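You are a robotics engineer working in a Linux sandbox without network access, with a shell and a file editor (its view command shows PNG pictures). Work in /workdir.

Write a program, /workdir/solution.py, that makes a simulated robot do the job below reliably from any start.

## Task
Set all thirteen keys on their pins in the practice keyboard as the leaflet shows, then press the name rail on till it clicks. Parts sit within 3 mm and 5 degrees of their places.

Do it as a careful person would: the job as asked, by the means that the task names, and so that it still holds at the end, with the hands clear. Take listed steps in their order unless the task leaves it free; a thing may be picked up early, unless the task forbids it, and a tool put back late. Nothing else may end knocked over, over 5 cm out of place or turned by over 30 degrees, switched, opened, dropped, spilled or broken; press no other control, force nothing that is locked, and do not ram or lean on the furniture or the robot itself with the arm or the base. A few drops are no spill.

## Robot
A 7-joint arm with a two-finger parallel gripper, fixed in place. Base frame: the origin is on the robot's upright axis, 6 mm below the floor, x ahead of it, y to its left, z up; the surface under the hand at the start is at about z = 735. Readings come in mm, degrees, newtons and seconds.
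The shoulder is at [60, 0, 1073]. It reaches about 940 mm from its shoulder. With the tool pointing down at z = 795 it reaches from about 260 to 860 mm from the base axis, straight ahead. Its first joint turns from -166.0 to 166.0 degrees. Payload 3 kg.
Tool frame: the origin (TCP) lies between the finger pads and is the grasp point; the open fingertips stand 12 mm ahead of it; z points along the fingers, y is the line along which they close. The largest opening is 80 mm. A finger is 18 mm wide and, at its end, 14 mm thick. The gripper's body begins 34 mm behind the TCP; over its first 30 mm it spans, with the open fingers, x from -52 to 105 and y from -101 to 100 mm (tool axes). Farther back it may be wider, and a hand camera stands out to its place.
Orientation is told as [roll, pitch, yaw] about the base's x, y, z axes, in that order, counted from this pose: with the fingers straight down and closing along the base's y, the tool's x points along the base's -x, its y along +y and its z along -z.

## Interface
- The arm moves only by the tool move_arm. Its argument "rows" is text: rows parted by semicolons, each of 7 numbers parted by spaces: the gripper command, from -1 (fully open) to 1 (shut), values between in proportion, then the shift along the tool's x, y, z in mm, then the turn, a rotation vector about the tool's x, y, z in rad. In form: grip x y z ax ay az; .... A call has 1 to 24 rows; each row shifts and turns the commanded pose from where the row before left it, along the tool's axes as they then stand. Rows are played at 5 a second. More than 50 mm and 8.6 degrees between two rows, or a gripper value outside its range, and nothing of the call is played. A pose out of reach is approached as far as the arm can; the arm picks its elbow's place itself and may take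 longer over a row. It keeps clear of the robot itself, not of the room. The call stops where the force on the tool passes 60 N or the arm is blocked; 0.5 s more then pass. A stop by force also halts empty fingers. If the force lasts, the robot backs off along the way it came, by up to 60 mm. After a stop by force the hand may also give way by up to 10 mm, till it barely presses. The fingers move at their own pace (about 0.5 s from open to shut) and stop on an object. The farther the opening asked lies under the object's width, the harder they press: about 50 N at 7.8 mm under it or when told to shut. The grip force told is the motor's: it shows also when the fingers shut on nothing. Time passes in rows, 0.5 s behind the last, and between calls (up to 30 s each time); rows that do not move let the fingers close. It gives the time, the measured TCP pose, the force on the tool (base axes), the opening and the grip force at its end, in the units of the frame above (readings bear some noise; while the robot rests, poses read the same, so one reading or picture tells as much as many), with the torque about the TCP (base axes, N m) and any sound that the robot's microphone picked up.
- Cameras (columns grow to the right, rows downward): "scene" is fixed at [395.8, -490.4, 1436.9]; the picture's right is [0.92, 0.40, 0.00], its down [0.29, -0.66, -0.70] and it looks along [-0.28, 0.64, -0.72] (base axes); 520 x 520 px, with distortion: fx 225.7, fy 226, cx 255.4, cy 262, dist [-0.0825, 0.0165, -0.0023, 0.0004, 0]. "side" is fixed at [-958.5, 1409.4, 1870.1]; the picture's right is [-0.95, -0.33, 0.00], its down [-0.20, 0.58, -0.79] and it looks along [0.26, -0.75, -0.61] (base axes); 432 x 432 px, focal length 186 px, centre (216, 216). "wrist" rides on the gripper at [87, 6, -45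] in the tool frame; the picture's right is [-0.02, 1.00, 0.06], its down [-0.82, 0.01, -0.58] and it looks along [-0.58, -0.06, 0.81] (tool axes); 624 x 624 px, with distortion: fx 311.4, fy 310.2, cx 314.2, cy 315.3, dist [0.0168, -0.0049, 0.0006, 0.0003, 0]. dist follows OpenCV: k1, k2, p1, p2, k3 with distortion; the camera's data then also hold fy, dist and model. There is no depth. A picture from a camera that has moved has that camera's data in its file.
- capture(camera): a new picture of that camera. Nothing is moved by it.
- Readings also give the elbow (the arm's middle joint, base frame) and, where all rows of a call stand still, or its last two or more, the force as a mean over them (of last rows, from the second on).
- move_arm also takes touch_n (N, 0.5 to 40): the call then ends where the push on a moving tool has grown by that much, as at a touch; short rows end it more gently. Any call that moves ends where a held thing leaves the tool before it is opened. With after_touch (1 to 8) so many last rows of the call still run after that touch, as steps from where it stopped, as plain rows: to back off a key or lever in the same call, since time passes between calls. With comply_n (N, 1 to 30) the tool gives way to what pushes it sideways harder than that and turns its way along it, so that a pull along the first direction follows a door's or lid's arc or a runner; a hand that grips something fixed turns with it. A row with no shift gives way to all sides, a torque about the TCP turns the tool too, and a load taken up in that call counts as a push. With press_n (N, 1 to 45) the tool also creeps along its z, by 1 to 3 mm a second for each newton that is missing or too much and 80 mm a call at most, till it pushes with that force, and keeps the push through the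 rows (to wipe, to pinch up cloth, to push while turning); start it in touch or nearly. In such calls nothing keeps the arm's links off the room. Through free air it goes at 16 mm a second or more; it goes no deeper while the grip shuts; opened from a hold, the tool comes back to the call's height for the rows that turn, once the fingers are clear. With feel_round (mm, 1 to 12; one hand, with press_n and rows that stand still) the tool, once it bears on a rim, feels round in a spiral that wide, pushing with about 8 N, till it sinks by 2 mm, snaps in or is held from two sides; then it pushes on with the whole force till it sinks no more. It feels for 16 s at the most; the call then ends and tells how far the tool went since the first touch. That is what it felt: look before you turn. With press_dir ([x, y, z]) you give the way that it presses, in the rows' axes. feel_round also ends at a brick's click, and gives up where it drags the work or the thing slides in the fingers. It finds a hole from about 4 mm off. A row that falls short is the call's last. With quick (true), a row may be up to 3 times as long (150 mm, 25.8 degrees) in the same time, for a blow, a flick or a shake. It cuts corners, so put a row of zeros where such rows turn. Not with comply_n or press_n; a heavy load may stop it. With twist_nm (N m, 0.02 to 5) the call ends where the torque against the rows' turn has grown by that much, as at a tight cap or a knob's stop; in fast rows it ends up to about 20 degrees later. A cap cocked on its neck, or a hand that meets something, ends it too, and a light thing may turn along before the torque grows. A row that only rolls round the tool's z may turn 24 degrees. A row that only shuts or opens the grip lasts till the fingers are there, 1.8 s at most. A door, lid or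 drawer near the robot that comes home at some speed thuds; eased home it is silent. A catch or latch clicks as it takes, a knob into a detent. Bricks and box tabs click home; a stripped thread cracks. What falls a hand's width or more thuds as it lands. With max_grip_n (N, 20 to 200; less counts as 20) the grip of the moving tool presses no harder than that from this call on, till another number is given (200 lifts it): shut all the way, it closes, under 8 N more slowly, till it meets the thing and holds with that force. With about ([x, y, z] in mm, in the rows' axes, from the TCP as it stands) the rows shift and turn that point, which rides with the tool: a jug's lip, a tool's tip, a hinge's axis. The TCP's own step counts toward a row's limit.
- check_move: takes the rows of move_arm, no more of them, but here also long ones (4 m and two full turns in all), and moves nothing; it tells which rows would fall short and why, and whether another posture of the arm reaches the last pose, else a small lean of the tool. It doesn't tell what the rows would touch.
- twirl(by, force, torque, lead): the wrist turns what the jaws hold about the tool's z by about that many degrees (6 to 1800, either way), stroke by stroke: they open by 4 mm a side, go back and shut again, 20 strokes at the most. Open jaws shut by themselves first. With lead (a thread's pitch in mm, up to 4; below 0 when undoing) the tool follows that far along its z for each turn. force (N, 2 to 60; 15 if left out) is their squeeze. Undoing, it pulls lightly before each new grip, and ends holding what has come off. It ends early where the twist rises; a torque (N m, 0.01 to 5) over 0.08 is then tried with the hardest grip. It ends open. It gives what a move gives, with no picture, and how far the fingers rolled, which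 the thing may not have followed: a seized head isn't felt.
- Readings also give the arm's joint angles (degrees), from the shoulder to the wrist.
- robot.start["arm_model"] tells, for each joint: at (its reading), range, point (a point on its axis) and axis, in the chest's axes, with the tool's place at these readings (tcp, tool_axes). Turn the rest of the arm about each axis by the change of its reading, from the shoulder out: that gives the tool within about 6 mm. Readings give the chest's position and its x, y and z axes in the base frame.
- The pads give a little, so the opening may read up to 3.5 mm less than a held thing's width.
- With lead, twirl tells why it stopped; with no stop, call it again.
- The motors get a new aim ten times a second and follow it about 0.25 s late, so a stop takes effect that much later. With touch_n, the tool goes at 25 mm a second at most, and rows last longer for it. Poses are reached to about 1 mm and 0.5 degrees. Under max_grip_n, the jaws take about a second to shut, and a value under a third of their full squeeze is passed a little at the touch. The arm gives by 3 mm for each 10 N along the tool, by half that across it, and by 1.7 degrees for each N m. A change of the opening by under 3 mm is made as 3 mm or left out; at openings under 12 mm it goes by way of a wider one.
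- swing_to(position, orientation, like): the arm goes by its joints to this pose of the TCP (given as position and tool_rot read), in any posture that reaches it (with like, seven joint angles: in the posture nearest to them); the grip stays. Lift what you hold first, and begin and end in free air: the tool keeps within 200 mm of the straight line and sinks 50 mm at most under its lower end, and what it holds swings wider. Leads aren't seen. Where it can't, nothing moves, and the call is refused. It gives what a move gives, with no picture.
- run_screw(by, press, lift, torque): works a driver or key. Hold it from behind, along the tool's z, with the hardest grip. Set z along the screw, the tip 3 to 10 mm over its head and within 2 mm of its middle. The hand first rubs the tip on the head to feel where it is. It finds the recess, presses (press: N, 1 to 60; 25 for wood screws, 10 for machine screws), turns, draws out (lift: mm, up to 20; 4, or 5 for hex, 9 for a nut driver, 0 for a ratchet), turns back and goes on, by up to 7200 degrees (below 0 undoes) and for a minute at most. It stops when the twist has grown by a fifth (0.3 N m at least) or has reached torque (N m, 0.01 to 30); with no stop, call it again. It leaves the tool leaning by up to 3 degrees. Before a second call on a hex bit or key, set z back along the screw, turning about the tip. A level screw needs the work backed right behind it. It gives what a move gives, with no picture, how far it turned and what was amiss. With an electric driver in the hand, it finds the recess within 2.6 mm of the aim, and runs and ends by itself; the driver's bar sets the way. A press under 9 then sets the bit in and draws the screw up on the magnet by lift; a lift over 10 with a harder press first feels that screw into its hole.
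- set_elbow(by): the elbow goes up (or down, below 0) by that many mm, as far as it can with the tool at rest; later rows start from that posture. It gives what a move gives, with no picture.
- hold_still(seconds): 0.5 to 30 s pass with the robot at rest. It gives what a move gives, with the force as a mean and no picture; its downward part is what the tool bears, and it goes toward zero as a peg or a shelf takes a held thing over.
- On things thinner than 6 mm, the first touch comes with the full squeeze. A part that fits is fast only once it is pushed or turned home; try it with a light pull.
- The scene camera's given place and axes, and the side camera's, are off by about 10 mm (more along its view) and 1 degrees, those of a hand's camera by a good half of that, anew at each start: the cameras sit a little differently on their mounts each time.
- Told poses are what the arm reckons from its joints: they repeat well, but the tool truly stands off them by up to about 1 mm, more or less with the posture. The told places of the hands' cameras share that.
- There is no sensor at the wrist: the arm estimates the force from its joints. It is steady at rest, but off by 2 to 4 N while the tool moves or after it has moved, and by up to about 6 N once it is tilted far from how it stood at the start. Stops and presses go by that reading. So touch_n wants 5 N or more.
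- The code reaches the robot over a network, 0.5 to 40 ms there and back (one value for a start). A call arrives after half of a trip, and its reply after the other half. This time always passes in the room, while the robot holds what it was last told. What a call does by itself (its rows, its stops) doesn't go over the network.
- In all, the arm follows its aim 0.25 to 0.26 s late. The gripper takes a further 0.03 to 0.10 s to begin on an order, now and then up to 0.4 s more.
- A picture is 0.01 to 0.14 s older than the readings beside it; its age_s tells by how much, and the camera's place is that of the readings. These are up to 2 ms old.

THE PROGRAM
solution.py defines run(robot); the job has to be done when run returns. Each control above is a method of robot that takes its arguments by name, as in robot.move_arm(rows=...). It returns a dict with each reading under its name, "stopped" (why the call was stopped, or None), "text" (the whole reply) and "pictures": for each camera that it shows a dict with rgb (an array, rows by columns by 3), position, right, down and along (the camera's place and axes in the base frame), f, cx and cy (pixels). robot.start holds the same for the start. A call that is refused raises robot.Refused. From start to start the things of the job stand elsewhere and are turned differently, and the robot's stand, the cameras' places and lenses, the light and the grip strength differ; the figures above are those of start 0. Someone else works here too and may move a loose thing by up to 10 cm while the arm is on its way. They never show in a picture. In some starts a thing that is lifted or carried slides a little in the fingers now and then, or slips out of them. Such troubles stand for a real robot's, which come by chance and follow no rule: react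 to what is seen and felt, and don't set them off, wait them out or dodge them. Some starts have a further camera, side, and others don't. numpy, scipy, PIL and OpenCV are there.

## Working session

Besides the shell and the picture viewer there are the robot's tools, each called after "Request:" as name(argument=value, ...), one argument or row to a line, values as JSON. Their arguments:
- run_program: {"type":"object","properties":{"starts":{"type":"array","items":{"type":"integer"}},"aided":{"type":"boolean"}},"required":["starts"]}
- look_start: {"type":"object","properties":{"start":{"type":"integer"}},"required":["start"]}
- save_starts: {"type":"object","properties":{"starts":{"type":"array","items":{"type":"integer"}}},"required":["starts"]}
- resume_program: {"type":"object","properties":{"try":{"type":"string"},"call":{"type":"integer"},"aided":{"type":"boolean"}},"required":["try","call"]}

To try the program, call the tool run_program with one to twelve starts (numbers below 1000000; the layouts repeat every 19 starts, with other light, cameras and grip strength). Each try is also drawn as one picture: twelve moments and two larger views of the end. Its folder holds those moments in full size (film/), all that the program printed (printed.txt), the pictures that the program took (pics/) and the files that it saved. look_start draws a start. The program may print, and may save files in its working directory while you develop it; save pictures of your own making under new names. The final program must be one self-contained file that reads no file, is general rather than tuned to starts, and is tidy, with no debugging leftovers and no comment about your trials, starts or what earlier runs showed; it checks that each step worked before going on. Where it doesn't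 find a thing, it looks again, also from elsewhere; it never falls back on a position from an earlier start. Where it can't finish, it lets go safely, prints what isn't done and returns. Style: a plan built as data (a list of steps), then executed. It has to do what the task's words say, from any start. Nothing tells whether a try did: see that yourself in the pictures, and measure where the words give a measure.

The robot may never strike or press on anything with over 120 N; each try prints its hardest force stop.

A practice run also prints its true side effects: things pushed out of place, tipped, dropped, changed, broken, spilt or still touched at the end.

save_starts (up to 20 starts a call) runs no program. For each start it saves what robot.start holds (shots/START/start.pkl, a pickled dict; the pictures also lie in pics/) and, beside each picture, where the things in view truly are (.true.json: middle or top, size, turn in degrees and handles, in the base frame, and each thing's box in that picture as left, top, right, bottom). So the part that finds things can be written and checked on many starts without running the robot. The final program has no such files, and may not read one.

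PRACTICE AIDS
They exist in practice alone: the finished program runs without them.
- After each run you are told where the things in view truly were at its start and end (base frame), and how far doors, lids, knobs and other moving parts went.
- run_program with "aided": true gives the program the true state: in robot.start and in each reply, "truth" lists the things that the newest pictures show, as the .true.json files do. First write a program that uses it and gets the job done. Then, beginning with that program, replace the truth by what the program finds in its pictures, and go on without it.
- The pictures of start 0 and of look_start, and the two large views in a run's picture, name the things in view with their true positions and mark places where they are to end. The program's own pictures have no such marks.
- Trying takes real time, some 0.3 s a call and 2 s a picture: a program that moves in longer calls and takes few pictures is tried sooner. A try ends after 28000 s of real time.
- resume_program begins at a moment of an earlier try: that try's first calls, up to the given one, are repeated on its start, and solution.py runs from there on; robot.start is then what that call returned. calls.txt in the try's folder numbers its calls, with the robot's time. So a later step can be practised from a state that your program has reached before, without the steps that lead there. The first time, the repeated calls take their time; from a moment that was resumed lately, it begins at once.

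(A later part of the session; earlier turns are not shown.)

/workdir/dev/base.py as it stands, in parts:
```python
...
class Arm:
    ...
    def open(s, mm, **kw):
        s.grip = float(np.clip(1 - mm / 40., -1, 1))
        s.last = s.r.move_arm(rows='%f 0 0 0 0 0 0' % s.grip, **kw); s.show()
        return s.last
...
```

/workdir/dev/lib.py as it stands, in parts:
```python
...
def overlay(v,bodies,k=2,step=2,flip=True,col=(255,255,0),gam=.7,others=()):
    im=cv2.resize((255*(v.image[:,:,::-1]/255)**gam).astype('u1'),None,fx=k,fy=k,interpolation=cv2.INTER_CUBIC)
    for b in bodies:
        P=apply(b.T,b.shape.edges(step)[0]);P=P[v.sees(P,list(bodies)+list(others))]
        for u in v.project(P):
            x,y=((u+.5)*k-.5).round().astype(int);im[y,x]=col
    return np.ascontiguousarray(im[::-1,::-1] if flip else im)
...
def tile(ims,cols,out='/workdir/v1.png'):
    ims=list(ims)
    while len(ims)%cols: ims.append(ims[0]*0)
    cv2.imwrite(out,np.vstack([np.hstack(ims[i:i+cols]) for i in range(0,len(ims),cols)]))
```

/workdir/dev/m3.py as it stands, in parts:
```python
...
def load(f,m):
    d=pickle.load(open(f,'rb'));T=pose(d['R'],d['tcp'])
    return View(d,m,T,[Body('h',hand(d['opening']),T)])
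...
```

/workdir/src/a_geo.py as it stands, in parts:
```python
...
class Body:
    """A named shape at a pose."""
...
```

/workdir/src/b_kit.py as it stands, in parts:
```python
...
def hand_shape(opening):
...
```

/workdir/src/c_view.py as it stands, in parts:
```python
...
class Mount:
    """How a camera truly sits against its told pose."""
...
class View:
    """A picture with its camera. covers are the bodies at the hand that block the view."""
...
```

```bash
cd /workdir && ls . src dev runs && wc -l src/* && cat src/a_geo.py src/b_kit.py
```

```text
.:
all_scene.png
all_wrist.png
dev
pics
runs
shots
solution.py
src
start0
survey.py
v1.png
v2.png
v3.png

dev:
base.py
build.sh
cal0.pkl
dbg.py
e1.py
e2.py
e3.py
lib.py
m1.py
m2.py
m3.py
m4.py
meas.py
mont.py
survey2.py
t1.py
t2.py

runs:
002_start0
003_start4
004_start4
009_start10
009_start12
009_start14
009_start4
009_start8
009_start9

src:
a_geo.py
b_kit.py
c_view.py
d_fit.py
g_arm.py
h_eye.py
  161 src/a_geo.py
   73 src/b_kit.py
   90 src/c_view.py
  103 src/d_fit.py
  164 src/g_arm.py
   89 src/h_eye.py
  680 total
"""Assembles the practice keyboard: thirteen keys on their pins, then the name rail.

Every thing is a model made of boxes, which is fitted to the edges in the wrist
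camera's pictures. Lengths are in mm, angles in degrees, poses are 4x4 matrices.
"""
import itertools

import cv2
import numpy as np
from scipy.optimize import least_squares, linear_sum_assignment
from scipy.spatial.transform import Rotation

UP = np.array([0.0, 0.0, 1.0])


# ---------------------------------------------------------------- poses

def pose(axes=np.eye(3), place=(0, 0, 0)):
    T = np.eye(4)
    T[:3, :3], T[:3, 3] = axes, place
    return T


def shift(x=0.0, y=0.0, z=0.0):
    return pose(place=(x, y, z))


def turn(x=0.0, y=0.0, z=0.0):
    """The pose turned by this rotation vector."""
    return pose(cv2.Rodrigues(np.radians([x, y, z]))[0])


def twist(v):
    return shift(*v[:3]) @ turn(*v[3:6])


def twist_of(T):
    return np.r_[T[:3, 3], Rotation.from_matrix(T[:3, :3]).as_rotvec(degrees=True)]


def inverse(T):
    return pose(T[:3, :3].T, -T[:3, 3] @ T[:3, :3])


def apply(T, points):
    return np.asarray(points) @ T[:3, :3].T + T[:3, 3]


def unit(v):
    return v / (np.linalg.norm(v, axis=-1, keepdims=True) + 1e-12)


def heading(v):
    return float(np.degrees(np.arctan2(v[1], v[0])))


def wrap(angle):
    return (angle + 180.0) % 360.0 - 180.0


def angle_between(a, b):
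    return float(np.degrees(np.arccos(np.clip(unit(a) @ unit(b), -1, 1))))


def spaced(low, high, step):
    """The middles of equal pieces, none longer than step, of a span."""
    count = max(1, int(np.ceil((high - low) / step)))
    return low + (np.arange(count) + 0.5) * (high - low) / count


def lattice(*axes):
    return np.stack(np.meshgrid(*axes, indexing="ij"), -1).reshape(-1, len(axes))


# ---------------------------------------------------------------- shapes

class Shape:
    """Painted boxes (paint, x0, x1, y0, y1, z0, z1) with level discs (paint, x, y, z, radius)."""

    def __init__(self, boxes, discs=(), scale=1.0):
        self.paints = [box[0] for box in boxes]
        spans = scale * np.array([box[1:] for box in boxes], float).reshape(-1, 3, 2)
        self.low, self.high = spans.min(2), spans.max(2)
        self.discs = [(paint, scale * np.array(at), scale * r) for paint, *at, r in discs]
        self.corners = np.concatenate([lattice(*span) for span in spans])
        self.least, self.most = self.low.min(0), self.high.max(0)
        self.size = self.most - self.least
        self._edges = {}

    def paint_at(self, points):
        """A number for the paint of the box round each point, -1 in the air."""
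        inside = ((points[:, None] > self.low) & (points[:, None] < self.high)).all(2)
        numbers = np.array([self.paints.index(paint) for paint in self.paints])
        return np.where(inside.any(1), numbers[inside.argmax(1)], -1)

    def edges(self, step):
        """Points along all that shows as an edge: places, directions and the edge's number."""
        if step not in self._edges:
            runs = [run for box, paint in enumerate(self.paints) if paint != "peg"
                    for run in self._box_edges(box, step)]
            for _, middle, radius in self.discs:
                a = spaced(0, 2 * np.pi, min(step / radius / 2, 0.8))
                out = np.c_[np.cos(a), np.sin(a), 0 * a]
                runs.append((middle + radius * out, np.cross(UP, out)))
            places, ways = (np.concatenate(column) for column in zip(*runs))
            numbers = np.repeat(np.arange(len(runs)), [len(run[0]) for run in runs])
            self._edges[step] = places, ways, numbers
        return self._edges[step]

    def _box_edges(self, box, step):
        low, high = self.low[box], self.high[box]
        for axis, i, j in itertools.product(range(3), (0, 1), (0, 1)):
            way, u, v = np.roll(np.eye(3), -axis, 0)
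            along = spaced(low[axis], high[axis], min(step, (high - low)[axis] / 2.9))
            places = np.outer(along, way) + u * (low, high)[i] + v * (low, high)[j]
            around = np.array([self.paint_at(places + 0.05 * (a * u + b * v))
                               for a in (-1, 1) for b in (-1, 1)])
            filled = (around >= 0).sum(0)
            mixed = np.where(around >= 0, around, 99).min(0) != around.max(0)
            shows = (filled % 2 == 1) | ((filled == 2) & mixed)
            if (high - low)[axis] > 4 and shows.any():
                yield places[shows], np.tile(way, (shows.sum(), 1))

    def distance(self, points):
        """How far each point is from the shape, below 0 inside it."""
        out = np.maximum(self.low - points[:, None], points[:, None] - self.high)
        return (np.linalg.norm(np.maximum(out, 0), axis=2) + np.minimum(out.max(2), 0)).min(1)

    def hides(self, eye, points, grown):
        """Which points the shape, grown by so much, hides from the eye."""
        ray = points - eye
        ray = np.where(np.abs(ray) < 1e-6, 1e-6, ray).T[:, None]
        a = (self.low - grown - eye).T[:, :, None] / ray
        b = (self.high + grown - eye).T[:, :, None] / ray
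        enters, leaves = np.minimum(a, b).max(0), np.maximum(a, b).min(0)
        return ((enters < leaves) & (enters < 1) & (leaves > 0)).any(0)


class Body:
    """A named shape at a pose."""

    def __init__(self, name, shape, T):
        self.name, self.shape, self.T = name, shape, T

    def at(self, T):
        return Body(self.name, self.shape, T)

    @property
    def place(self):
        return self.T[:3, 3]

    @property
    def corners(self):
        return apply(self.T, self.shape.corners)

    def distance(self, points):
        return self.shape.distance(apply(inverse(self.T), points))

    def hides(self, eye, points, grown=-0.05):
        back = inverse(self.T)
        return self.shape.hides(apply(back, eye), apply(back, points), grown)


# ---------------------------------------------------------------- the kit, at a key pitch of 23.5

PITCH = 23.5
NATURALS = ["C", "D", "E", "F", "G", "A", "B", "high C"]
SHARPS = ["C sharp", "D sharp", "F sharp", "G sharp", "A sharp"]
HEAD_X = (np.arange(8) - 3.5) * PITCH
TAIL_X = [-86.82, -58.75, -30.68, -16.89, 10.04, 36.96, 63.89, 82.25]
TAIL_WIDTH = [13.37] * 3 + [12.23] * 4 + [22.5]
SHARP_X = [-72.78, -44.72, -3.43, 23.5, 50.43]
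DOT_ROW_Y, DOT_ROW_Z = -128.5, 32.2
DOT_COLOURS = np.array([(215, 45, 60), (235, 150, 45), (235, 215, 50), (65, 175, 80),
                        (60, 200, 195), (45, 105, 210), (150, 75, 205), (215, 45, 60)], float)
BOARD_THICKNESS = 9.0


def frame_shape(scale):
    boxes = [("base", -115, 115, -138, 138, 0, 12),
             ("cheek", -115, -95, -138, 138, 12, 55), ("cheek", 95, 115, -138, 138, 12, 55),
             ("strip", -95, 95, -138, -119.3, 12, 32), ("back", -95, 95, 126.3, 138, 12, 55.9),
             ("felt", -95, 95, -110, -32.2, 12, 23.9), ("floor", -95, 95, -32.2, 105.7, 12, 20.8),
             ("felt", -95, 95, 105.7, 122, 12, 30)]
    for x, y in [(x, -1) for x in TAIL_X] + [(x, 32) for x in SHARP_X]:
        boxes.append(("red", x - 5.05, x + 5.05, y - 5.05, y + 5.05, 20.8, 29.5))
    boxes += [("peg", x - 4, x + 4, 39, 47, 55, 70) for x in (-105, 105)]
    return Shape(boxes, [("dot", x, DOT_ROW_Y, DOT_ROW_Z, 7.03) for x in HEAD_X], scale)


def natural_shape(number, scale):
    middle = TAIL_X[number] - HEAD_X[number]
    left, right = middle - TAIL_WIDTH[number] / 2, middle + TAIL_WIDTH[number] / 2
    boxes = [("ivory", -11.25, 11.25, -120, -70, -11, 11), ("ivory", left, right, -70, 28, -11, 11),
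             ("wood", left, right, 28, 120, -11, 11)]
    return Shape(boxes, [("dot", 0, -103.9, 11.2, 8.8), ("lead", middle, 108, 11.2, 3.9)], scale)


def sharp_shape(scale):
    boxes = [("brown", -6, 6, -94, 94, -17, 5), ("black", -5.6, 5.6, -93.7, -0.5, 5, 17)]
    return Shape(boxes, [("lead", 0, 82, 5.2, 3.9)], scale)


def part_shapes(scale):
    """All parts have their length along y and their top towards z; the rail's name faces x."""
    shapes = {name: natural_shape(number, scale) for number, name in enumerate(NATURALS)}
    shapes["sharp"] = sharp_shape(scale)
    shapes["rail"] = Shape([("mahogany", -11, 11, -115, 115, -14, 14)], scale=scale)
    return shapes


def seat_of(place, scale):
    """The pose in the frame of the part that belongs at this place."""
    if place in NATURALS:
        return shift(*scale * np.array([HEAD_X[NATURALS.index(place)], 4, 41]))
    if place in SHARPS:
        return shift(*scale * np.array([SHARP_X[SHARPS.index(place)], 30, 47]))
    return shift(0, 43 * scale, 69 * scale) @ turn(z=-90)


# ---------------------------------------------------------------- the hand

FINGERTIP = 12.0
POINTING_DOWN = turn(y=180)


def hand_shape(opening):
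    boxes = [("palm", -24, 24, -103, 103, -50, -34), ("palm", -33, 33, -104, 104, -125, -50)]
    for side in (-1, 1):
        for half, inner, outer, near, far in ((9, 0, 14.5, -5, FINGERTIP), (9.5, 7, 19, -10, -5),
                                              (10, 10, 23, -15, -10), (11, 2, 27, -34, -15)):
            boxes.append(("finger", -half, half, side * (opening / 2 + inner),
                          side * (opening / 2 + outer), near, far))
    return Shape(boxes)
```

```bash
cd /workdir && cat src/c_view.py src/d_fit.py
```

```text
# ---------------------------------------------------------------- pictures

def read_image(image, pixels):
    """The image's values at pixel places, given in an array of any shape."""
    flat = pixels.reshape(-1, 2).astype(np.float32)
    rows = np.resize(flat, (len(flat) // 256 + 1, 256, 2))
    values = cv2.remap(image, rows, None, cv2.INTER_LINEAR, borderMode=cv2.BORDER_REPLICATE)
    return values.reshape(-1, 3)[:len(flat)].reshape(*pixels.shape[:-1], 3)


class Mount:
    """How a camera truly sits against its told pose."""

    def __init__(self):
        self.error = np.eye(4)


class View:
    """A picture with its camera. covers are the bodies at the hand that block the view."""

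    def __init__(self, picture, mount, tool=None, covers=()):
        axes = np.c_[picture["right"], picture["down"], picture["along"]]
        self.told = pose(Rotation.from_matrix(axes).as_matrix(), picture["position"])
        self.mount, self.tool, self.covers = mount, tool, list(covers)
        self.focal = np.array([picture["f"], picture.get("fy", picture["f"])], float)
        self.centre = np.array([picture["cx"], picture["cy"]], float) - 0.5
        self.lens = np.array(picture.get("dist", np.zeros(5)), float)
        self.image = np.asarray(picture["rgb"], np.float32)

    @property
    def T(self):
        return self.told @ self.mount.error

    @property
    def eye(self):
        return self.T[:3, 3]

    def project(self, points):
        local = apply(inverse(self.T), points)
        depth = np.maximum(local[..., 2], 1e-3)
        x, y = np.clip(local[..., 0] / depth, -2, 2), np.clip(local[..., 1] / depth, -2, 2)
        k1, k2, p1, p2, k3 = self.lens[:5]
        r = np.minimum(x * x + y * y, 4)
        gain = 1 + r * (k1 + r * (k2 + r * k3))
        bent = np.stack([x * gain + 2 * p1 * x * y + p2 * (r + 2 * x * x),
                         y * gain + 2 * p2 * x * y + p1 * (r + 2 * y * y)], -1)
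        return bent * self.focal + self.centre

    def rays(self, pixels):
        bent = (np.reshape(pixels, (-1, 1, 2)) - self.centre) / self.focal
        flat = cv2.undistortPoints(bent, np.eye(3), self.lens)[:, 0]
        return unit(np.c_[flat, np.ones(len(flat))]) @ self.T[:3, :3].T

    def frames(self, pixels, border=4):
        return ((pixels > border) & (pixels < np.array(self.image.shape[1::-1]) - 1 - border)).all(-1)

    def sees(self, points, bodies=()):
        """Which points lie in the picture, hidden neither by the hand nor by these bodies."""
        seen, eye = self.frames(self.project(points)), self.eye
        for body in self.covers:
            seen[seen] = ~body.hides(eye, points[seen], grown=1.5)
        for body in bodies:
            seen[seen] = ~body.hides(eye, points[seen])
        return seen

    def colours(self, points):
        return read_image(self.image, self.project(points))

    def edge_normals(self, places, ways):
        pixels = self.project(places)
        along = unit(self.project(places + 0.5 * ways) - pixels)
        return pixels, along[..., ::-1] * [-1, 1]

    def nearest_edges(self, pixels, normals, reach):
        """For each pixel the way along its normal to a clear edge, and how clear that is (0 to 1)."""
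        steps = np.arange(-np.ceil(reach.max()) - 2, np.ceil(reach.max()) + 2.1, 0.5)
        line = pixels[:, None] + steps[:, None] * normals[:, None]
        side = (normals[:, ::-1] * [-1, 1])[:, None]
        profile = sum(read_image(self.image, line + k * side) for k in (-2, -1, 0, 1, 2)) / 5
        slope = profile[:, 4:] + profile[:, 3:-1] - profile[:, 1:-3] - profile[:, :-4]
        slope, steps = np.linalg.norm(slope, axis=2), steps[3:-3]
        before, peak, after = slope[:, :-2], slope[:, 1:-1], slope[:, 2:]
        contrast = peak / (30 + np.linalg.norm(profile[:, 3:-3], axis=2))
        clear = contrast ** 2 / (contrast ** 2 + 0.2 ** 2) * ((peak >= before) & (peak > after))
        near = np.maximum(1 - (steps / (reach[:, None] + 0.5)) ** 2, 0)
        pick = np.arange(len(pixels)), (clear * contrast ** 0.3 * near ** 2).argmax(1)
        fine = 0.25 * (after - before)[pick] / np.maximum((2 * peak - before - after)[pick], 1e-6)
        return steps[pick[1]] + np.clip(fine, -0.25, 0.25), clear[pick] * (near[pick] > 0)


# ---------------------------------------------------------------- fitting bodies to pictures

FREE = (10, 10, 10, 10, 10, 10)


def edge_matches(body, views, others, reach, step):
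    """For the body's visible edge points: pixels per unit of its twist, pixels to go, clearness."""
    places, ways, _ = body.shape.edges(step)
    places, ways = apply(body.T, places), ways @ body.T[:3, :3].T
    found = [(np.zeros((0, 6)), np.zeros(0), np.zeros(0))]
    for view in views:
        seen = view.sees(places, [body, *others])
        if seen.any():
            points = places[seen]
            pixels, normals = view.edge_normals(points, ways[seen])
            nudged = view.project(points + 0.1 * body.T[:3, :3].T[:, None])
            gain = 10 * ((nudged - pixels) * normals).sum(2).T
            lever = np.radians(np.cross(apply(inverse(body.T), points), gain))
            span = np.clip(reach * np.linalg.norm(gain, axis=1), 1.5, 30)
            found.append((np.c_[gain, lever], *view.nearest_edges(pixels, normals, span)))
    return [np.concatenate(column) for column in zip(*found)]


def fit(body, views, others=(), reaches=(4, 3, 2, 1.5, 1), doubt=FREE, step=5):
    """Moves the body onto the pictures' edges; doubt is how unsure its pose is, as a twist.

    Gives the moved body and the share of its visible edges that the pictures confirm.
    """
    first, firmness, share = body.T, 1 / np.square(doubt, dtype=float), 0.0
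    for reach in reaches:
        rates, gaps, clear = edge_matches(body, views, others, reach, step)
        if len(gaps) < 12:
            return body, 0.0
        slack = np.maximum(0.4 * reach * np.linalg.norm(rates[:, :3], axis=1), 0.5)
        pull, change = firmness * twist_of(inverse(body.T) @ first), np.zeros(6)
        for _ in range(4):
            weights = 0.3 * clear / (1 + ((gaps - rates @ change) / slack) ** 2) / slack ** 2
            change = np.linalg.solve(rates.T @ (weights[:, None] * rates) + np.diag(firmness),
                                     rates.T @ (weights * gaps) + pull)
        body = body.at(body.T @ twist(change))
        share = float(np.mean(clear * (np.abs(gaps - rates @ change) < 2 * slack)))
    return body, share


def hues(colours):
    """Colours as two numbers that do not depend on the brightness."""
    logs = np.log(np.asarray(colours, float) + 25)
    return logs @ np.array([[0.707, 0.408], [-0.707, 0.408], [0.0, -0.816]])


def find_frame(view, shape, level, fitted=()):
    """Finds the frame by its row of coloured dots, which lies at about this level.

    fitted are the parts in it, with poses in the frame. Gives the frame, or None.
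    """
    dots = np.array([middle for _, middle, _ in shape.discs])
    pitch, grid = dots[1, 0] - dots[0, 0], np.arange(-640, 640, 2.0)
    plane = np.c_[lattice(grid, grid) + view.eye[:2], np.full(len(grid) ** 2, level)]
    pixels = view.project(plane)
    flat = (read_image(view.image, pixels) * view.frames(pixels)[:, None]).reshape(len(grid), -1, 3)
    tint = flat - 0.7 * flat.mean(2, keepdims=True)
    blob = np.linalg.norm(cv2.GaussianBlur(tint, None, 2) - cv2.GaussianBlur(tint, None, 4), axis=2)
    peaks = np.flatnonzero((blob == cv2.dilate(blob, np.ones((7, 7)))) & (blob > 3))
    spots = plane[peaks[np.argsort(-blob.flat[peaks])[:400]]]
    apart = np.linalg.norm(spots[:, None] - spots, axis=2) / (4 * pitch)
    i, j = np.nonzero((apart > 0.82) & (apart < 1.2))
    if len(i) == 0:
        return None
    strides = np.tile((spots[j] - spots[i]) / 4, (4, 1))
    middles = np.tile(spots[i], (4, 1)) + strides * np.repeat([0.5, 1.5, 2.5, 3.5], len(i))[:, None]
    ring = np.array([[4.5, 0, 0], [-4.5, 0, 0], [0, 4.5, 0], [0, -4.5, 0]])
    rows = middles[:, None] + strides[:, None] * (np.arange(8) - 3.5)[:, None]
    seen, wanted = hues(view.colours(rows[:, :, None] + ring).mean(2)), hues(DOT_COLOURS)
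    seen, wanted = (seen - seen.mean(1, keepdims=True)).reshape(-1, 16), (wanted - wanted.mean(0)).ravel()
    likeness = seen @ unit(wanted) / np.hypot(np.linalg.norm(seen, axis=1), 0.3)
    best, best_share = None, 0.42
    for k in np.argsort(-likeness)[:8]:
        if likeness[k] > 0.6 and best_share < 0.55:
            middle = view.eye + (middles[k] - view.eye) * pitch / np.linalg.norm(strides[k])
            T = pose(place=middle) @ turn(z=heading(strides[k])) @ shift(*-dots.mean(0))
            frame, share = fit(Body("frame", shape, T), [view], [part.at(T @ part.T) for part in fitted],
                               (6, 5, 4, 3, 2, 1.5, 1, 1), (10, 10, 10, 1, 1, 5))
            if share > best_share:
                best, best_share = frame, share
    return best


def solve_mount(views, frames):
    """From the unscaled frame as found in each view: the mount's error, the frame's pose, its
    scale, and by how much each view disagrees."""
    marks = lattice([-80, 80], [-120, 40], [30])
    seen = [apply(inverse(view.T) @ frame.T, marks) for view, frame in zip(views, frames)]

    def misses(x):
        wanted = apply(frames[0].T @ twist(x[6:12]), x[12] * marks)
        return np.array([apply(view.told @ twist(x[:6]), x[12] * points) - wanted
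                         for view, points in zip(views, seen)])

    x = least_squares(lambda x: np.r_[misses(x).ravel(), 0.05 * x[:3], 0.5 * x[3:6]],
                      np.r_[np.zeros(12), 1.0], loss="soft_l1", f_scale=0.5).x
    return twist(x[:6]), frames[0].T @ twist(x[6:12]), x[12], np.linalg.norm(misses(x), axis=2).mean(1)
```

```bash
cd /workdir && cat src/g_arm.py src/h_eye.py; cat dev/lib.py dev/dbg.py dev/e3.py dev/build.sh
```

```text
# ---------------------------------------------------------------- the arm

class Setback(Exception):
    """A step did not go as planned."""


class Arm:
    """Moves the tool by poses in the base frame."""

    def __init__(self, robot):
        self.robot, self.state, self.model = robot, robot.start, robot.start["arm_model"]
        self.chest = np.array(self.state["chest position"], float)
        self.shoulder = self.chest + self.model["point"][0]
        self.aim, self.asked = self.pose, 80.0

    @property
    def pose(self):
        axes = Rotation.from_euler("xyz", self.state["tool_rot"], degrees=True).as_matrix()
        return pose(axes, self.state["position"]) @ POINTING_DOWN

    @property
    def opening(self):
        return float(self.state["opening"])

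    @property
    def force(self):
        return np.array(self.state.get("mean force", self.state["force"]), float)

    def to_polar(self, T):
        """A pose as bearing, radius and height round the first joint, spin, and two of lean."""
        out = T[:3, 3] - self.shoulder
        axes = (turn(z=-heading(out)) @ T)[:3, :3]
        lean = unit(np.cross(-UP, axes[:, 2])) * angle_between(-UP, axes[:, 2])
        spin = wrap(heading(-turn(*-lean)[:3, :3] @ axes[:, 0]) - 45) + 45
        return np.array([heading(out), np.hypot(*out[:2]), T[2, 3], spin, *lean[:2]])

    def from_polar(self, polar):
        bearing, radius, height, spin, *lean = polar
        return (shift(*self.shoulder[:2], height) @ turn(z=bearing) @ shift(radius)
                @ turn(*lean) @ turn(z=spin) @ POINTING_DOWN)

    def stretch(self, T):
        """About how far the wrist is from the shoulder at this pose."""
        flange = apply(T, [0, 0, -207]) - self.shoulder
        side = unit(np.cross(UP, flange))
        return float(np.linalg.norm(flange + 88 * unit(np.cross(side, T[:3, 2]))))

    def within_reach(self, T):
        """This pose, moved towards or away from the robot till the arm is at ease."""
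        out = unit((T[:3, 3] - self.shoulder) * [1, 1, 0])
        for _ in range(80):
            stretch = self.stretch(T)
            if 225 < stretch < 700:
                break
            T = pose(place=out * (5 if stretch < 400 else -5)) @ T
        return T

    def _forward(self, joints):
        T, points, axes = pose(place=self.chest), [], []
        for angle, at, point, axis in zip(joints, *(self.model[key] for key in ("at", "point", "axis"))):
            points.append(apply(T, point))
            axes.append(T[:3, :3] @ axis)
            R = turn(*(angle - at) * np.array(axis))[:3, :3]
            T = T @ pose(R, point - R @ point)
        T = T @ pose(np.transpose(self.model["tool_axes"]), self.model["tcp"])
        return T, np.r_[np.radians(np.cross(axes, T[:3, 3] - points)).T, 4 * np.transpose(axes)]

    def posture(self, T):
        """Joint angles, elbow up and clear of the joints' ends, that reach this pose, or None."""
        bearing, _, _, spin, _, _ = self.to_polar(T)
        if not (195 < self.stretch(T) < 714 and -112 < spin < 203):
            return None
        low, high = np.transpose(self.model["range"]) + np.outer([1, -1], [5, 5, 120, 2, 50, 6, 5])
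        joints = np.array([bearing, 20, 0, 120, 0, 40, -spin])
        for count in range(40):
            now, rates = self._forward(joints)
            miss = np.r_[T[:3, 3] - now[:3, 3], 4 * twist_of(T @ inverse(now))[3:]]
            if np.linalg.norm(miss) < 1:
                return joints
            ease = np.array([1, 1, 0.05 if count < 12 else 1, 1, 1, 1, 1])[:, None] * rates.T
            change = ease @ np.linalg.solve(rates @ ease + 0.05 * np.eye(6), miss)
            joints = np.clip(joints + change * min(1, 25 / np.abs(change).max()), low, high)
        return None

    def reaches(self, *poses):
        return all(self.posture(T) is not None for T in poses)

    def play(self, poses, rest=0, **options):
        """Goes through the poses, one a row. Gives False where the arm stopped before the last."""
        poses = list(poses)
        poses += [poses[-1] if poses else self.aim] * rest
        for first in range(0, len(poses), 24):
            rows = []
            for T in poses[first:first + 24]:
                change = twist_of(inverse(self.aim) @ T)
                row = [1 - self.asked / 40, *change[:3], *np.radians(change[3:])]
                rows.append(" ".join(f"{value:.5f}" for value in row))
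                self.aim = T
            self.state = self.robot.move_arm(rows="; ".join(rows), **options)
            if self.state["stopped"] or "out of reach" in self.state["text"]:
                self.aim = self.pose
                return False
        return True

    @staticmethod
    def steps(path, pace):
        """Cuts a path, a pose for each number from 0 to 1, into rows of at most this length."""
        count = 1
        while True:
            poses = [path(k / count) for k in range(count + 1)]
            changes = np.array([twist_of(inverse(a) @ b) for a, b in zip(poses, poses[1:])])
            excess = max(np.linalg.norm(changes[:, :3], axis=1).max() / pace,
                         np.linalg.norm(changes[:, 3:], axis=1).max() / 8)
            if excess <= 1:
                return poses[1:]
            count = max(count + 1, int(count * excess))

    def straight(self, start, goal, pace=40):
        change = twist_of(inverse(start) @ goal)
        return self.steps(lambda share: start @ twist(share * change), pace)

    def arc(self, start, goal, pace=45):
        """Rows round the robot, which turn the tool the way that its last joint allows."""
        a, b = self.to_polar(start), self.to_polar(goal)
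        rows = self.steps(lambda share: self.within_reach(self.from_polar(a + share * (b - a))), pace)
        return (self.straight(start, self.within_reach(start), pace) + rows
                + self.straight(rows[-1], goal, pace))

    def route(self, goal, height, pace=45):
        """Rows that rise to this height, go over to above the goal and sink onto it."""
        start, end = (shift(z=max(height - T[2, 3], 0)) @ T for T in (self.aim, goal))
        start, end = self.eased(start), self.eased(end)
        rows = (self.straight(self.aim, start, pace) + self.arc(start, end, pace)
                + self.straight(end, goal, pace))
        return rows

    def eased(self, T):
        return T if 205 < self.stretch(T) < 714 else self.within_reach(T)

    def go(self, rows, rest=1, **options):
        if not self.play(rows, rest, **options):
            raise Setback(f"the arm stopped: {self.state['stopped'] or 'out of reach'}")

    def slide(self, goal, pace=40, rest=1, **options):
        self.go(self.straight(self.aim, goal, pace), rest, **options)

    def set_opening(self, opening, **options):
        self.asked = float(np.clip(opening, 0, 80))
        self.play([], rest=1, **options)

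    def straighten_elbow(self):
        """Brings the elbow back up where it has wandered sideways. Wants free air round the hand."""
        joints, T = self.posture(self.aim), self.aim
        if joints is not None and abs(self.state["joint angles"][2] - joints[2]) > 35:
            angles = Rotation.from_matrix((T @ POINTING_DOWN)[:3, :3]).as_euler("xyz", degrees=True)
            try:
                self.state = self.robot.swing_to(position=T[:3, 3].tolist(), orientation=angles.tolist(),
                                                 like=joints.tolist())
            except self.robot.Refused:
                return
            if self.state["stopped"]:
                self.aim = self.pose


# ---------------------------------------------------------------- the wrist camera

TABLE_GUESS = 735.0
CALIBRATION_VIEWS = [  # the camera's place in the frame, the way it faces, the tool's pitch and roll
    ((0, -175, 230), 90, 0, 0), ((130, -130, 220), 140, 0, 0), ((160, -20, 230), 185, 0, 0),
    ((70, 60, 260), 240, 10, 0), ((0, -50, 260), 90, 30, 0), ((-130, -130, 220), 40, 0, 0),
    ((-130, -30, 250), 0, 10, 0), ((-70, -150, 250), 90, 5, 20), ((70, -150, 250), 90, 5, -20),
    ((0, -250, 190), 90, -18, 0)]


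class Eye:
    """Takes pictures with the wrist camera, from where they are wanted."""

    def __init__(self, arm):
        self.arm, self.mount = arm, Mount()
        picture = arm.robot.start["pictures"]["wrist"]
        self.told = inverse(arm.pose) @ View(picture, self.mount).told

    @property
    def on_tool(self):
        return self.told @ self.mount.error

    def shoot(self):
        view = View(self.arm.robot.capture(camera="wrist")["pictures"]["wrist"], self.mount)
        view.tool = view.told @ inverse(self.told)
        view.covers = [Body("hand", hand_shape(self.arm.opening), view.tool)]
        return view

    def tool_pose(self, place, facing, pitch, roll=0.0):
        """The tool's pose that has the camera at this place, or as near to it as is in easy reach."""
        T = turn(z=facing) @ turn(x=roll) @ turn(y=pitch) @ POINTING_DOWN
        return self.arm.within_reach(pose(place=place - apply(T, self.on_tool[:3, 3])) @ T)

    def shoot_from(self, T, height):
        self.arm.go(self.arm.route(T, height), rest=2)
        return self.shoot()

    def look(self, place, target, height):
        """A picture of the target from about this place, with little turning of the hand."""
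        spin, options = self.arm.to_polar(self.arm.aim)[3], []
        for facing, pitch in itertools.product(range(0, 360, 15), (0, 12, 24)):
            T = self.tool_pose(place, facing, pitch)
            camera = T @ self.on_tool
            aside = angle_between(camera[:3, :3] @ [0, -0.15, 1], target - camera[:3, 3])
            cost = (max(aside, 10) + 0.3 * pitch + 0.3 * np.linalg.norm(camera[:3, 3] - place)
                    + 0.1 * abs(self.arm.to_polar(T)[3] - spin))
            options.append((cost, T))
        for _, T in sorted(options, key=lambda option: option[0]):
            if self.arm.reaches(T):
                return self.shoot_from(T, height)
        raise Setback("no pose to look from")

    def search_frame(self, shape, level, fitted=()):
        """Looks down from high up, farther and farther round the robot, till the frame shows."""
        bearing = self.arm.to_polar(self.arm.aim)[0]
        for radius, aside in itertools.product((450, 600), (0, 35, -35, 70, -70, 110, -110)):
            polar = [np.clip(bearing + aside, -130, 130), radius, level + 330, 0, 0, 15]
            view = self.shoot_from(self.arm.from_polar(polar), level + 250)
            frame = find_frame(view, shape, level + DOT_ROW_Z, fitted)
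            if frame:
                shrink = (level - view.eye[2]) / (frame.place[2] - view.eye[2])
                place = view.eye + shrink * (frame.place - view.eye)
                return pose(place=place) @ turn(z=heading(frame.T[:, 0]))
        raise Setback("the key frame is not to be seen")

    def calibrate(self):
        """Finds how the camera truly sits from views all round the frame.

        Gives the frame's pose, the kit's scale and the views.
        """
        shape, level = frame_shape(1.0), TABLE_GUESS + BOARD_THICKNESS
        for _ in range(3):
            about, views, frames = self.search_frame(shape, level), [], []
            for place, facing, pitch, roll in CALIBRATION_VIEWS:
                T = self.tool_pose(apply(about, place), heading(about[:, 0]) + facing, pitch, roll)
                if self.arm.reaches(T):
                    view = self.shoot_from(T, level + 140)
                    frame = find_frame(view, shape, level + DOT_ROW_Z)
                    if frame:
                        views.append(view)
                        frames.append(frame)
            if len(views) >= 6:
                error, T, scale, misses = solve_mount(views, frames)
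                if (misses < 1.5).sum() >= max(6, len(views) - 1) and misses[-1] < 3:
                    self.mount.error = error
                    return T, scale, views
        raise Setback("the views of the key frame do not agree")
import pickle,sys,glob,time,json
sys.path.insert(0,'/workdir/dev')
for f in sorted(glob.glob('/workdir/src/*.py')): exec(compile(open(f).read(),f,'exec'))
from survey2 import truth
np.set_printoptions(suppress=True,precision=2,linewidth=170)
def overlay(v,bodies,k=2,step=2,flip=True,col=(255,255,0),gam=.7,others=()):
    im=cv2.resize((255*(v.image[:,:,::-1]/255)**gam).astype('u1'),None,fx=k,fy=k,interpolation=cv2.INTER_CUBIC)
    for b in bodies:
        P=apply(b.T,b.shape.edges(step)[0]);P=P[v.sees(P,list(bodies)+list(others))]
        for u in v.project(P):
            x,y=((u+.5)*k-.5).round().astype(int);im[y,x]=col
    return np.ascontiguousarray(im[::-1,::-1] if flip else im)
def tool_of(d): return pose(Rotation.from_euler('xyz',d['tool_rot'],degrees=True).as_matrix(),d['position'])@POINTING_DOWN
def tile(ims,cols,out='/workdir/v1.png'):
    ims=list(ims)
    while len(ims)%cols: ims.append(ims[0]*0)
    cv2.imwrite(out,np.vstack([np.hstack(ims[i:i+cols]) for i in range(0,len(ims),cols)]))


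import pickle, time
_n = [0]
_shoot = Eye.shoot
def shoot(self):
    v = _shoot(self)
    pickle.dump(dict(told=v.told, focal=v.focal, centre=v.centre, lens=v.lens, png=cv2.imencode('.png', v.image.astype('u1'))[1], tool=v.tool, opening=self.arm.opening, error=self.mount.error, time=self.arm.state['time']), open('v%03d.pkl' % _n[0], 'wb'))
    v.number = _n[0]; print('   [view %d]' % _n[0]); _n[0] += 1
    return v
Eye.shoot = shoot
_play = Arm.play
_known = {'stopped', 'text', 'time', 'position', 'tool_rot', 'force', 'torque', 'opening', 'gripper_force', 'joint angles', 'elbow', "joints allow a turn about the tool's z of", 'chest position', 'chest axes', 'truth', 'pictures', 'mean force'}
def play(self, poses, rest=0, **o):
    poses = list(poses); goal = poses[-1] if poses else self.aim
    r = _play(self, poses, rest, **o); l = self.state
    print('      . t%.1f n%d' % (l['time'], len(poses)), o or '', l['position'], 'err', twist_of(inverse(goal) @ self.pose).round(1).tolist(), 'F', l['force'], 'op', l['opening'], l['gripper_force'], 'J', [int(j) for j in l['joint angles']], l['stopped'] or '', {k: v for k, v in l.items() if k not in _known} or '')
    return r
Arm.play = play
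np.set_printoptions(suppress=True, precision=2, linewidth=170)

_sm = solve_mount
def solve_mount(v, f):
    o = _sm(v, f); print('mount', twist_of(o[0]), 'frame', twist_of(o[1]), o[2], o[3], [x.number for x in v]); return o
def run(robot):
    arm = Arm(robot); eye = Eye(arm)
    F, s, views = eye.calibrate()
    for x, y in [(-130, -230), (-330, -200), (-480, -60), (-340, 20), (-200, -20), (200, -20), (340, 20), (480, -60), (330, -200), (130, -230)]:
        eye.look(apply(F, [x, y, 300]), apply(F, [x * .92, y * .4, 0]), F[2, 3] + 200)
    pickle.dump((F, s, eye.mount.error, eye.told), open('cal.pkl', 'wb'))
    print('\n' * 3000)
#!/bin/bash
# build.sh [extra files]: concatenates the sources into solution.py
cd /workdir; cat src/*.py "$@" > solution.py; python3 -c "import ast;ast.parse(open('solution.py').read())"
```

```bash
cd /workdir && cat dev/survey2.py; cat >> dev/lib.py <<'EOF'
def load_view(f,mount=None):
    d=pickle.load(open(f,'rb')); v=View.__new__(View)
    m=Mount(); m.error=d['error']
    v.told=d['told'];v.mount=mount or m;v.tool=d['tool'];v.focal=d['focal'];v.centre=d['centre'];v.lens=d['lens']
    v.image=cv2.imdecode(d['png'],1).astype(np.float32);v.covers=[Body('hand',hand_shape(d['opening']),v.tool)];v.opening=d['opening']
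    return v
def load_run(r):
    F,s,err,told=pickle.load(open(r+'/cal.pkl','rb')); m=Mount(); m.error=err
    return F,s,[load_view(f,m) for f in sorted(glob.glob(r+'/v*.pkl'))]
EOF
cat > dev/t3.py <<'EOF'
exec(open('/workdir/dev/lib.py').read())
F,s,V=load_run('/workdir/runs/009_start'+sys.argv[1])
tile([overlay(v,[],k=1,gam=1) for v in V[-10:-4]],3)
EOF
python3 dev/t3.py 9; ls runs/009_start9
```

```text
import json,pickle,numpy as np,glob,sys
def truth(s):
    th={}
    for c in ['scene','wrist','side']:
        try: t=json.load(open(f'/workdir/shots/{s}/pics/000_{c}.true.json'))['things']
        except: continue
        for x in t: th[(x['name'],tuple(x.get('centre',x.get('top',[]))))]=x
    return list(th.values())
if __name__=='__main__':
  for s in sorted(range(100),key=lambda s:(s%19,s)):
    th=truth(s)
    st=pickle.load(open(f'shots/{s}/start.pkl','rb'))
    B=[x for x in th if 'frame' in x['name']][0]
    a=np.radians(B['yaw']);R=np.array([[np.cos(a),np.sin(a)],[-np.sin(a),np.cos(a)]])
    L=[];rr=[]
    for x in th:
        if x is B or 'board' in x['name']: continue
        p=R@(np.array(x['centre'][:2])-B['centre'][:2]); rr.append(np.hypot(x['centre'][0]-60,x['centre'][1]))
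        dz=x['centre'][2]-B['foot_top_z'][0]
        if x['tilt'] or abs(x['foot_top_z'][0]-B['foot_top_z'][0])>1 or 'rail' in x['name']:
            L.append(f"{x['name'].replace(' dot key','').replace(' key','').replace('name ','')}({p[0]:.0f},{p[1]:.0f},{(x['yaw']-B['yaw']+180)%360-180:.0f},T{x['tilt']},z{dz:.0f})")
    print(s,len(th),'S' if 'side' in st['pictures'] else '-',int(B['size'][1]),'r%d-%d'%(min(rr),max(rr)),' '.join(L))
cal.pkl
calls.txt
film
film.png
pics
printed.txt
solution.py
v000.pkl
v001.pkl
v002.pkl
v003.pkl
v004.pkl
v005.pkl
v006.pkl
v007.pkl
v008.pkl
v009.pkl
v010.pkl
v011.pkl
v012.pkl
v013.pkl
v014.pkl
v015.pkl
v016.pkl
v017.pkl
v018.pkl
v019.pkl
```

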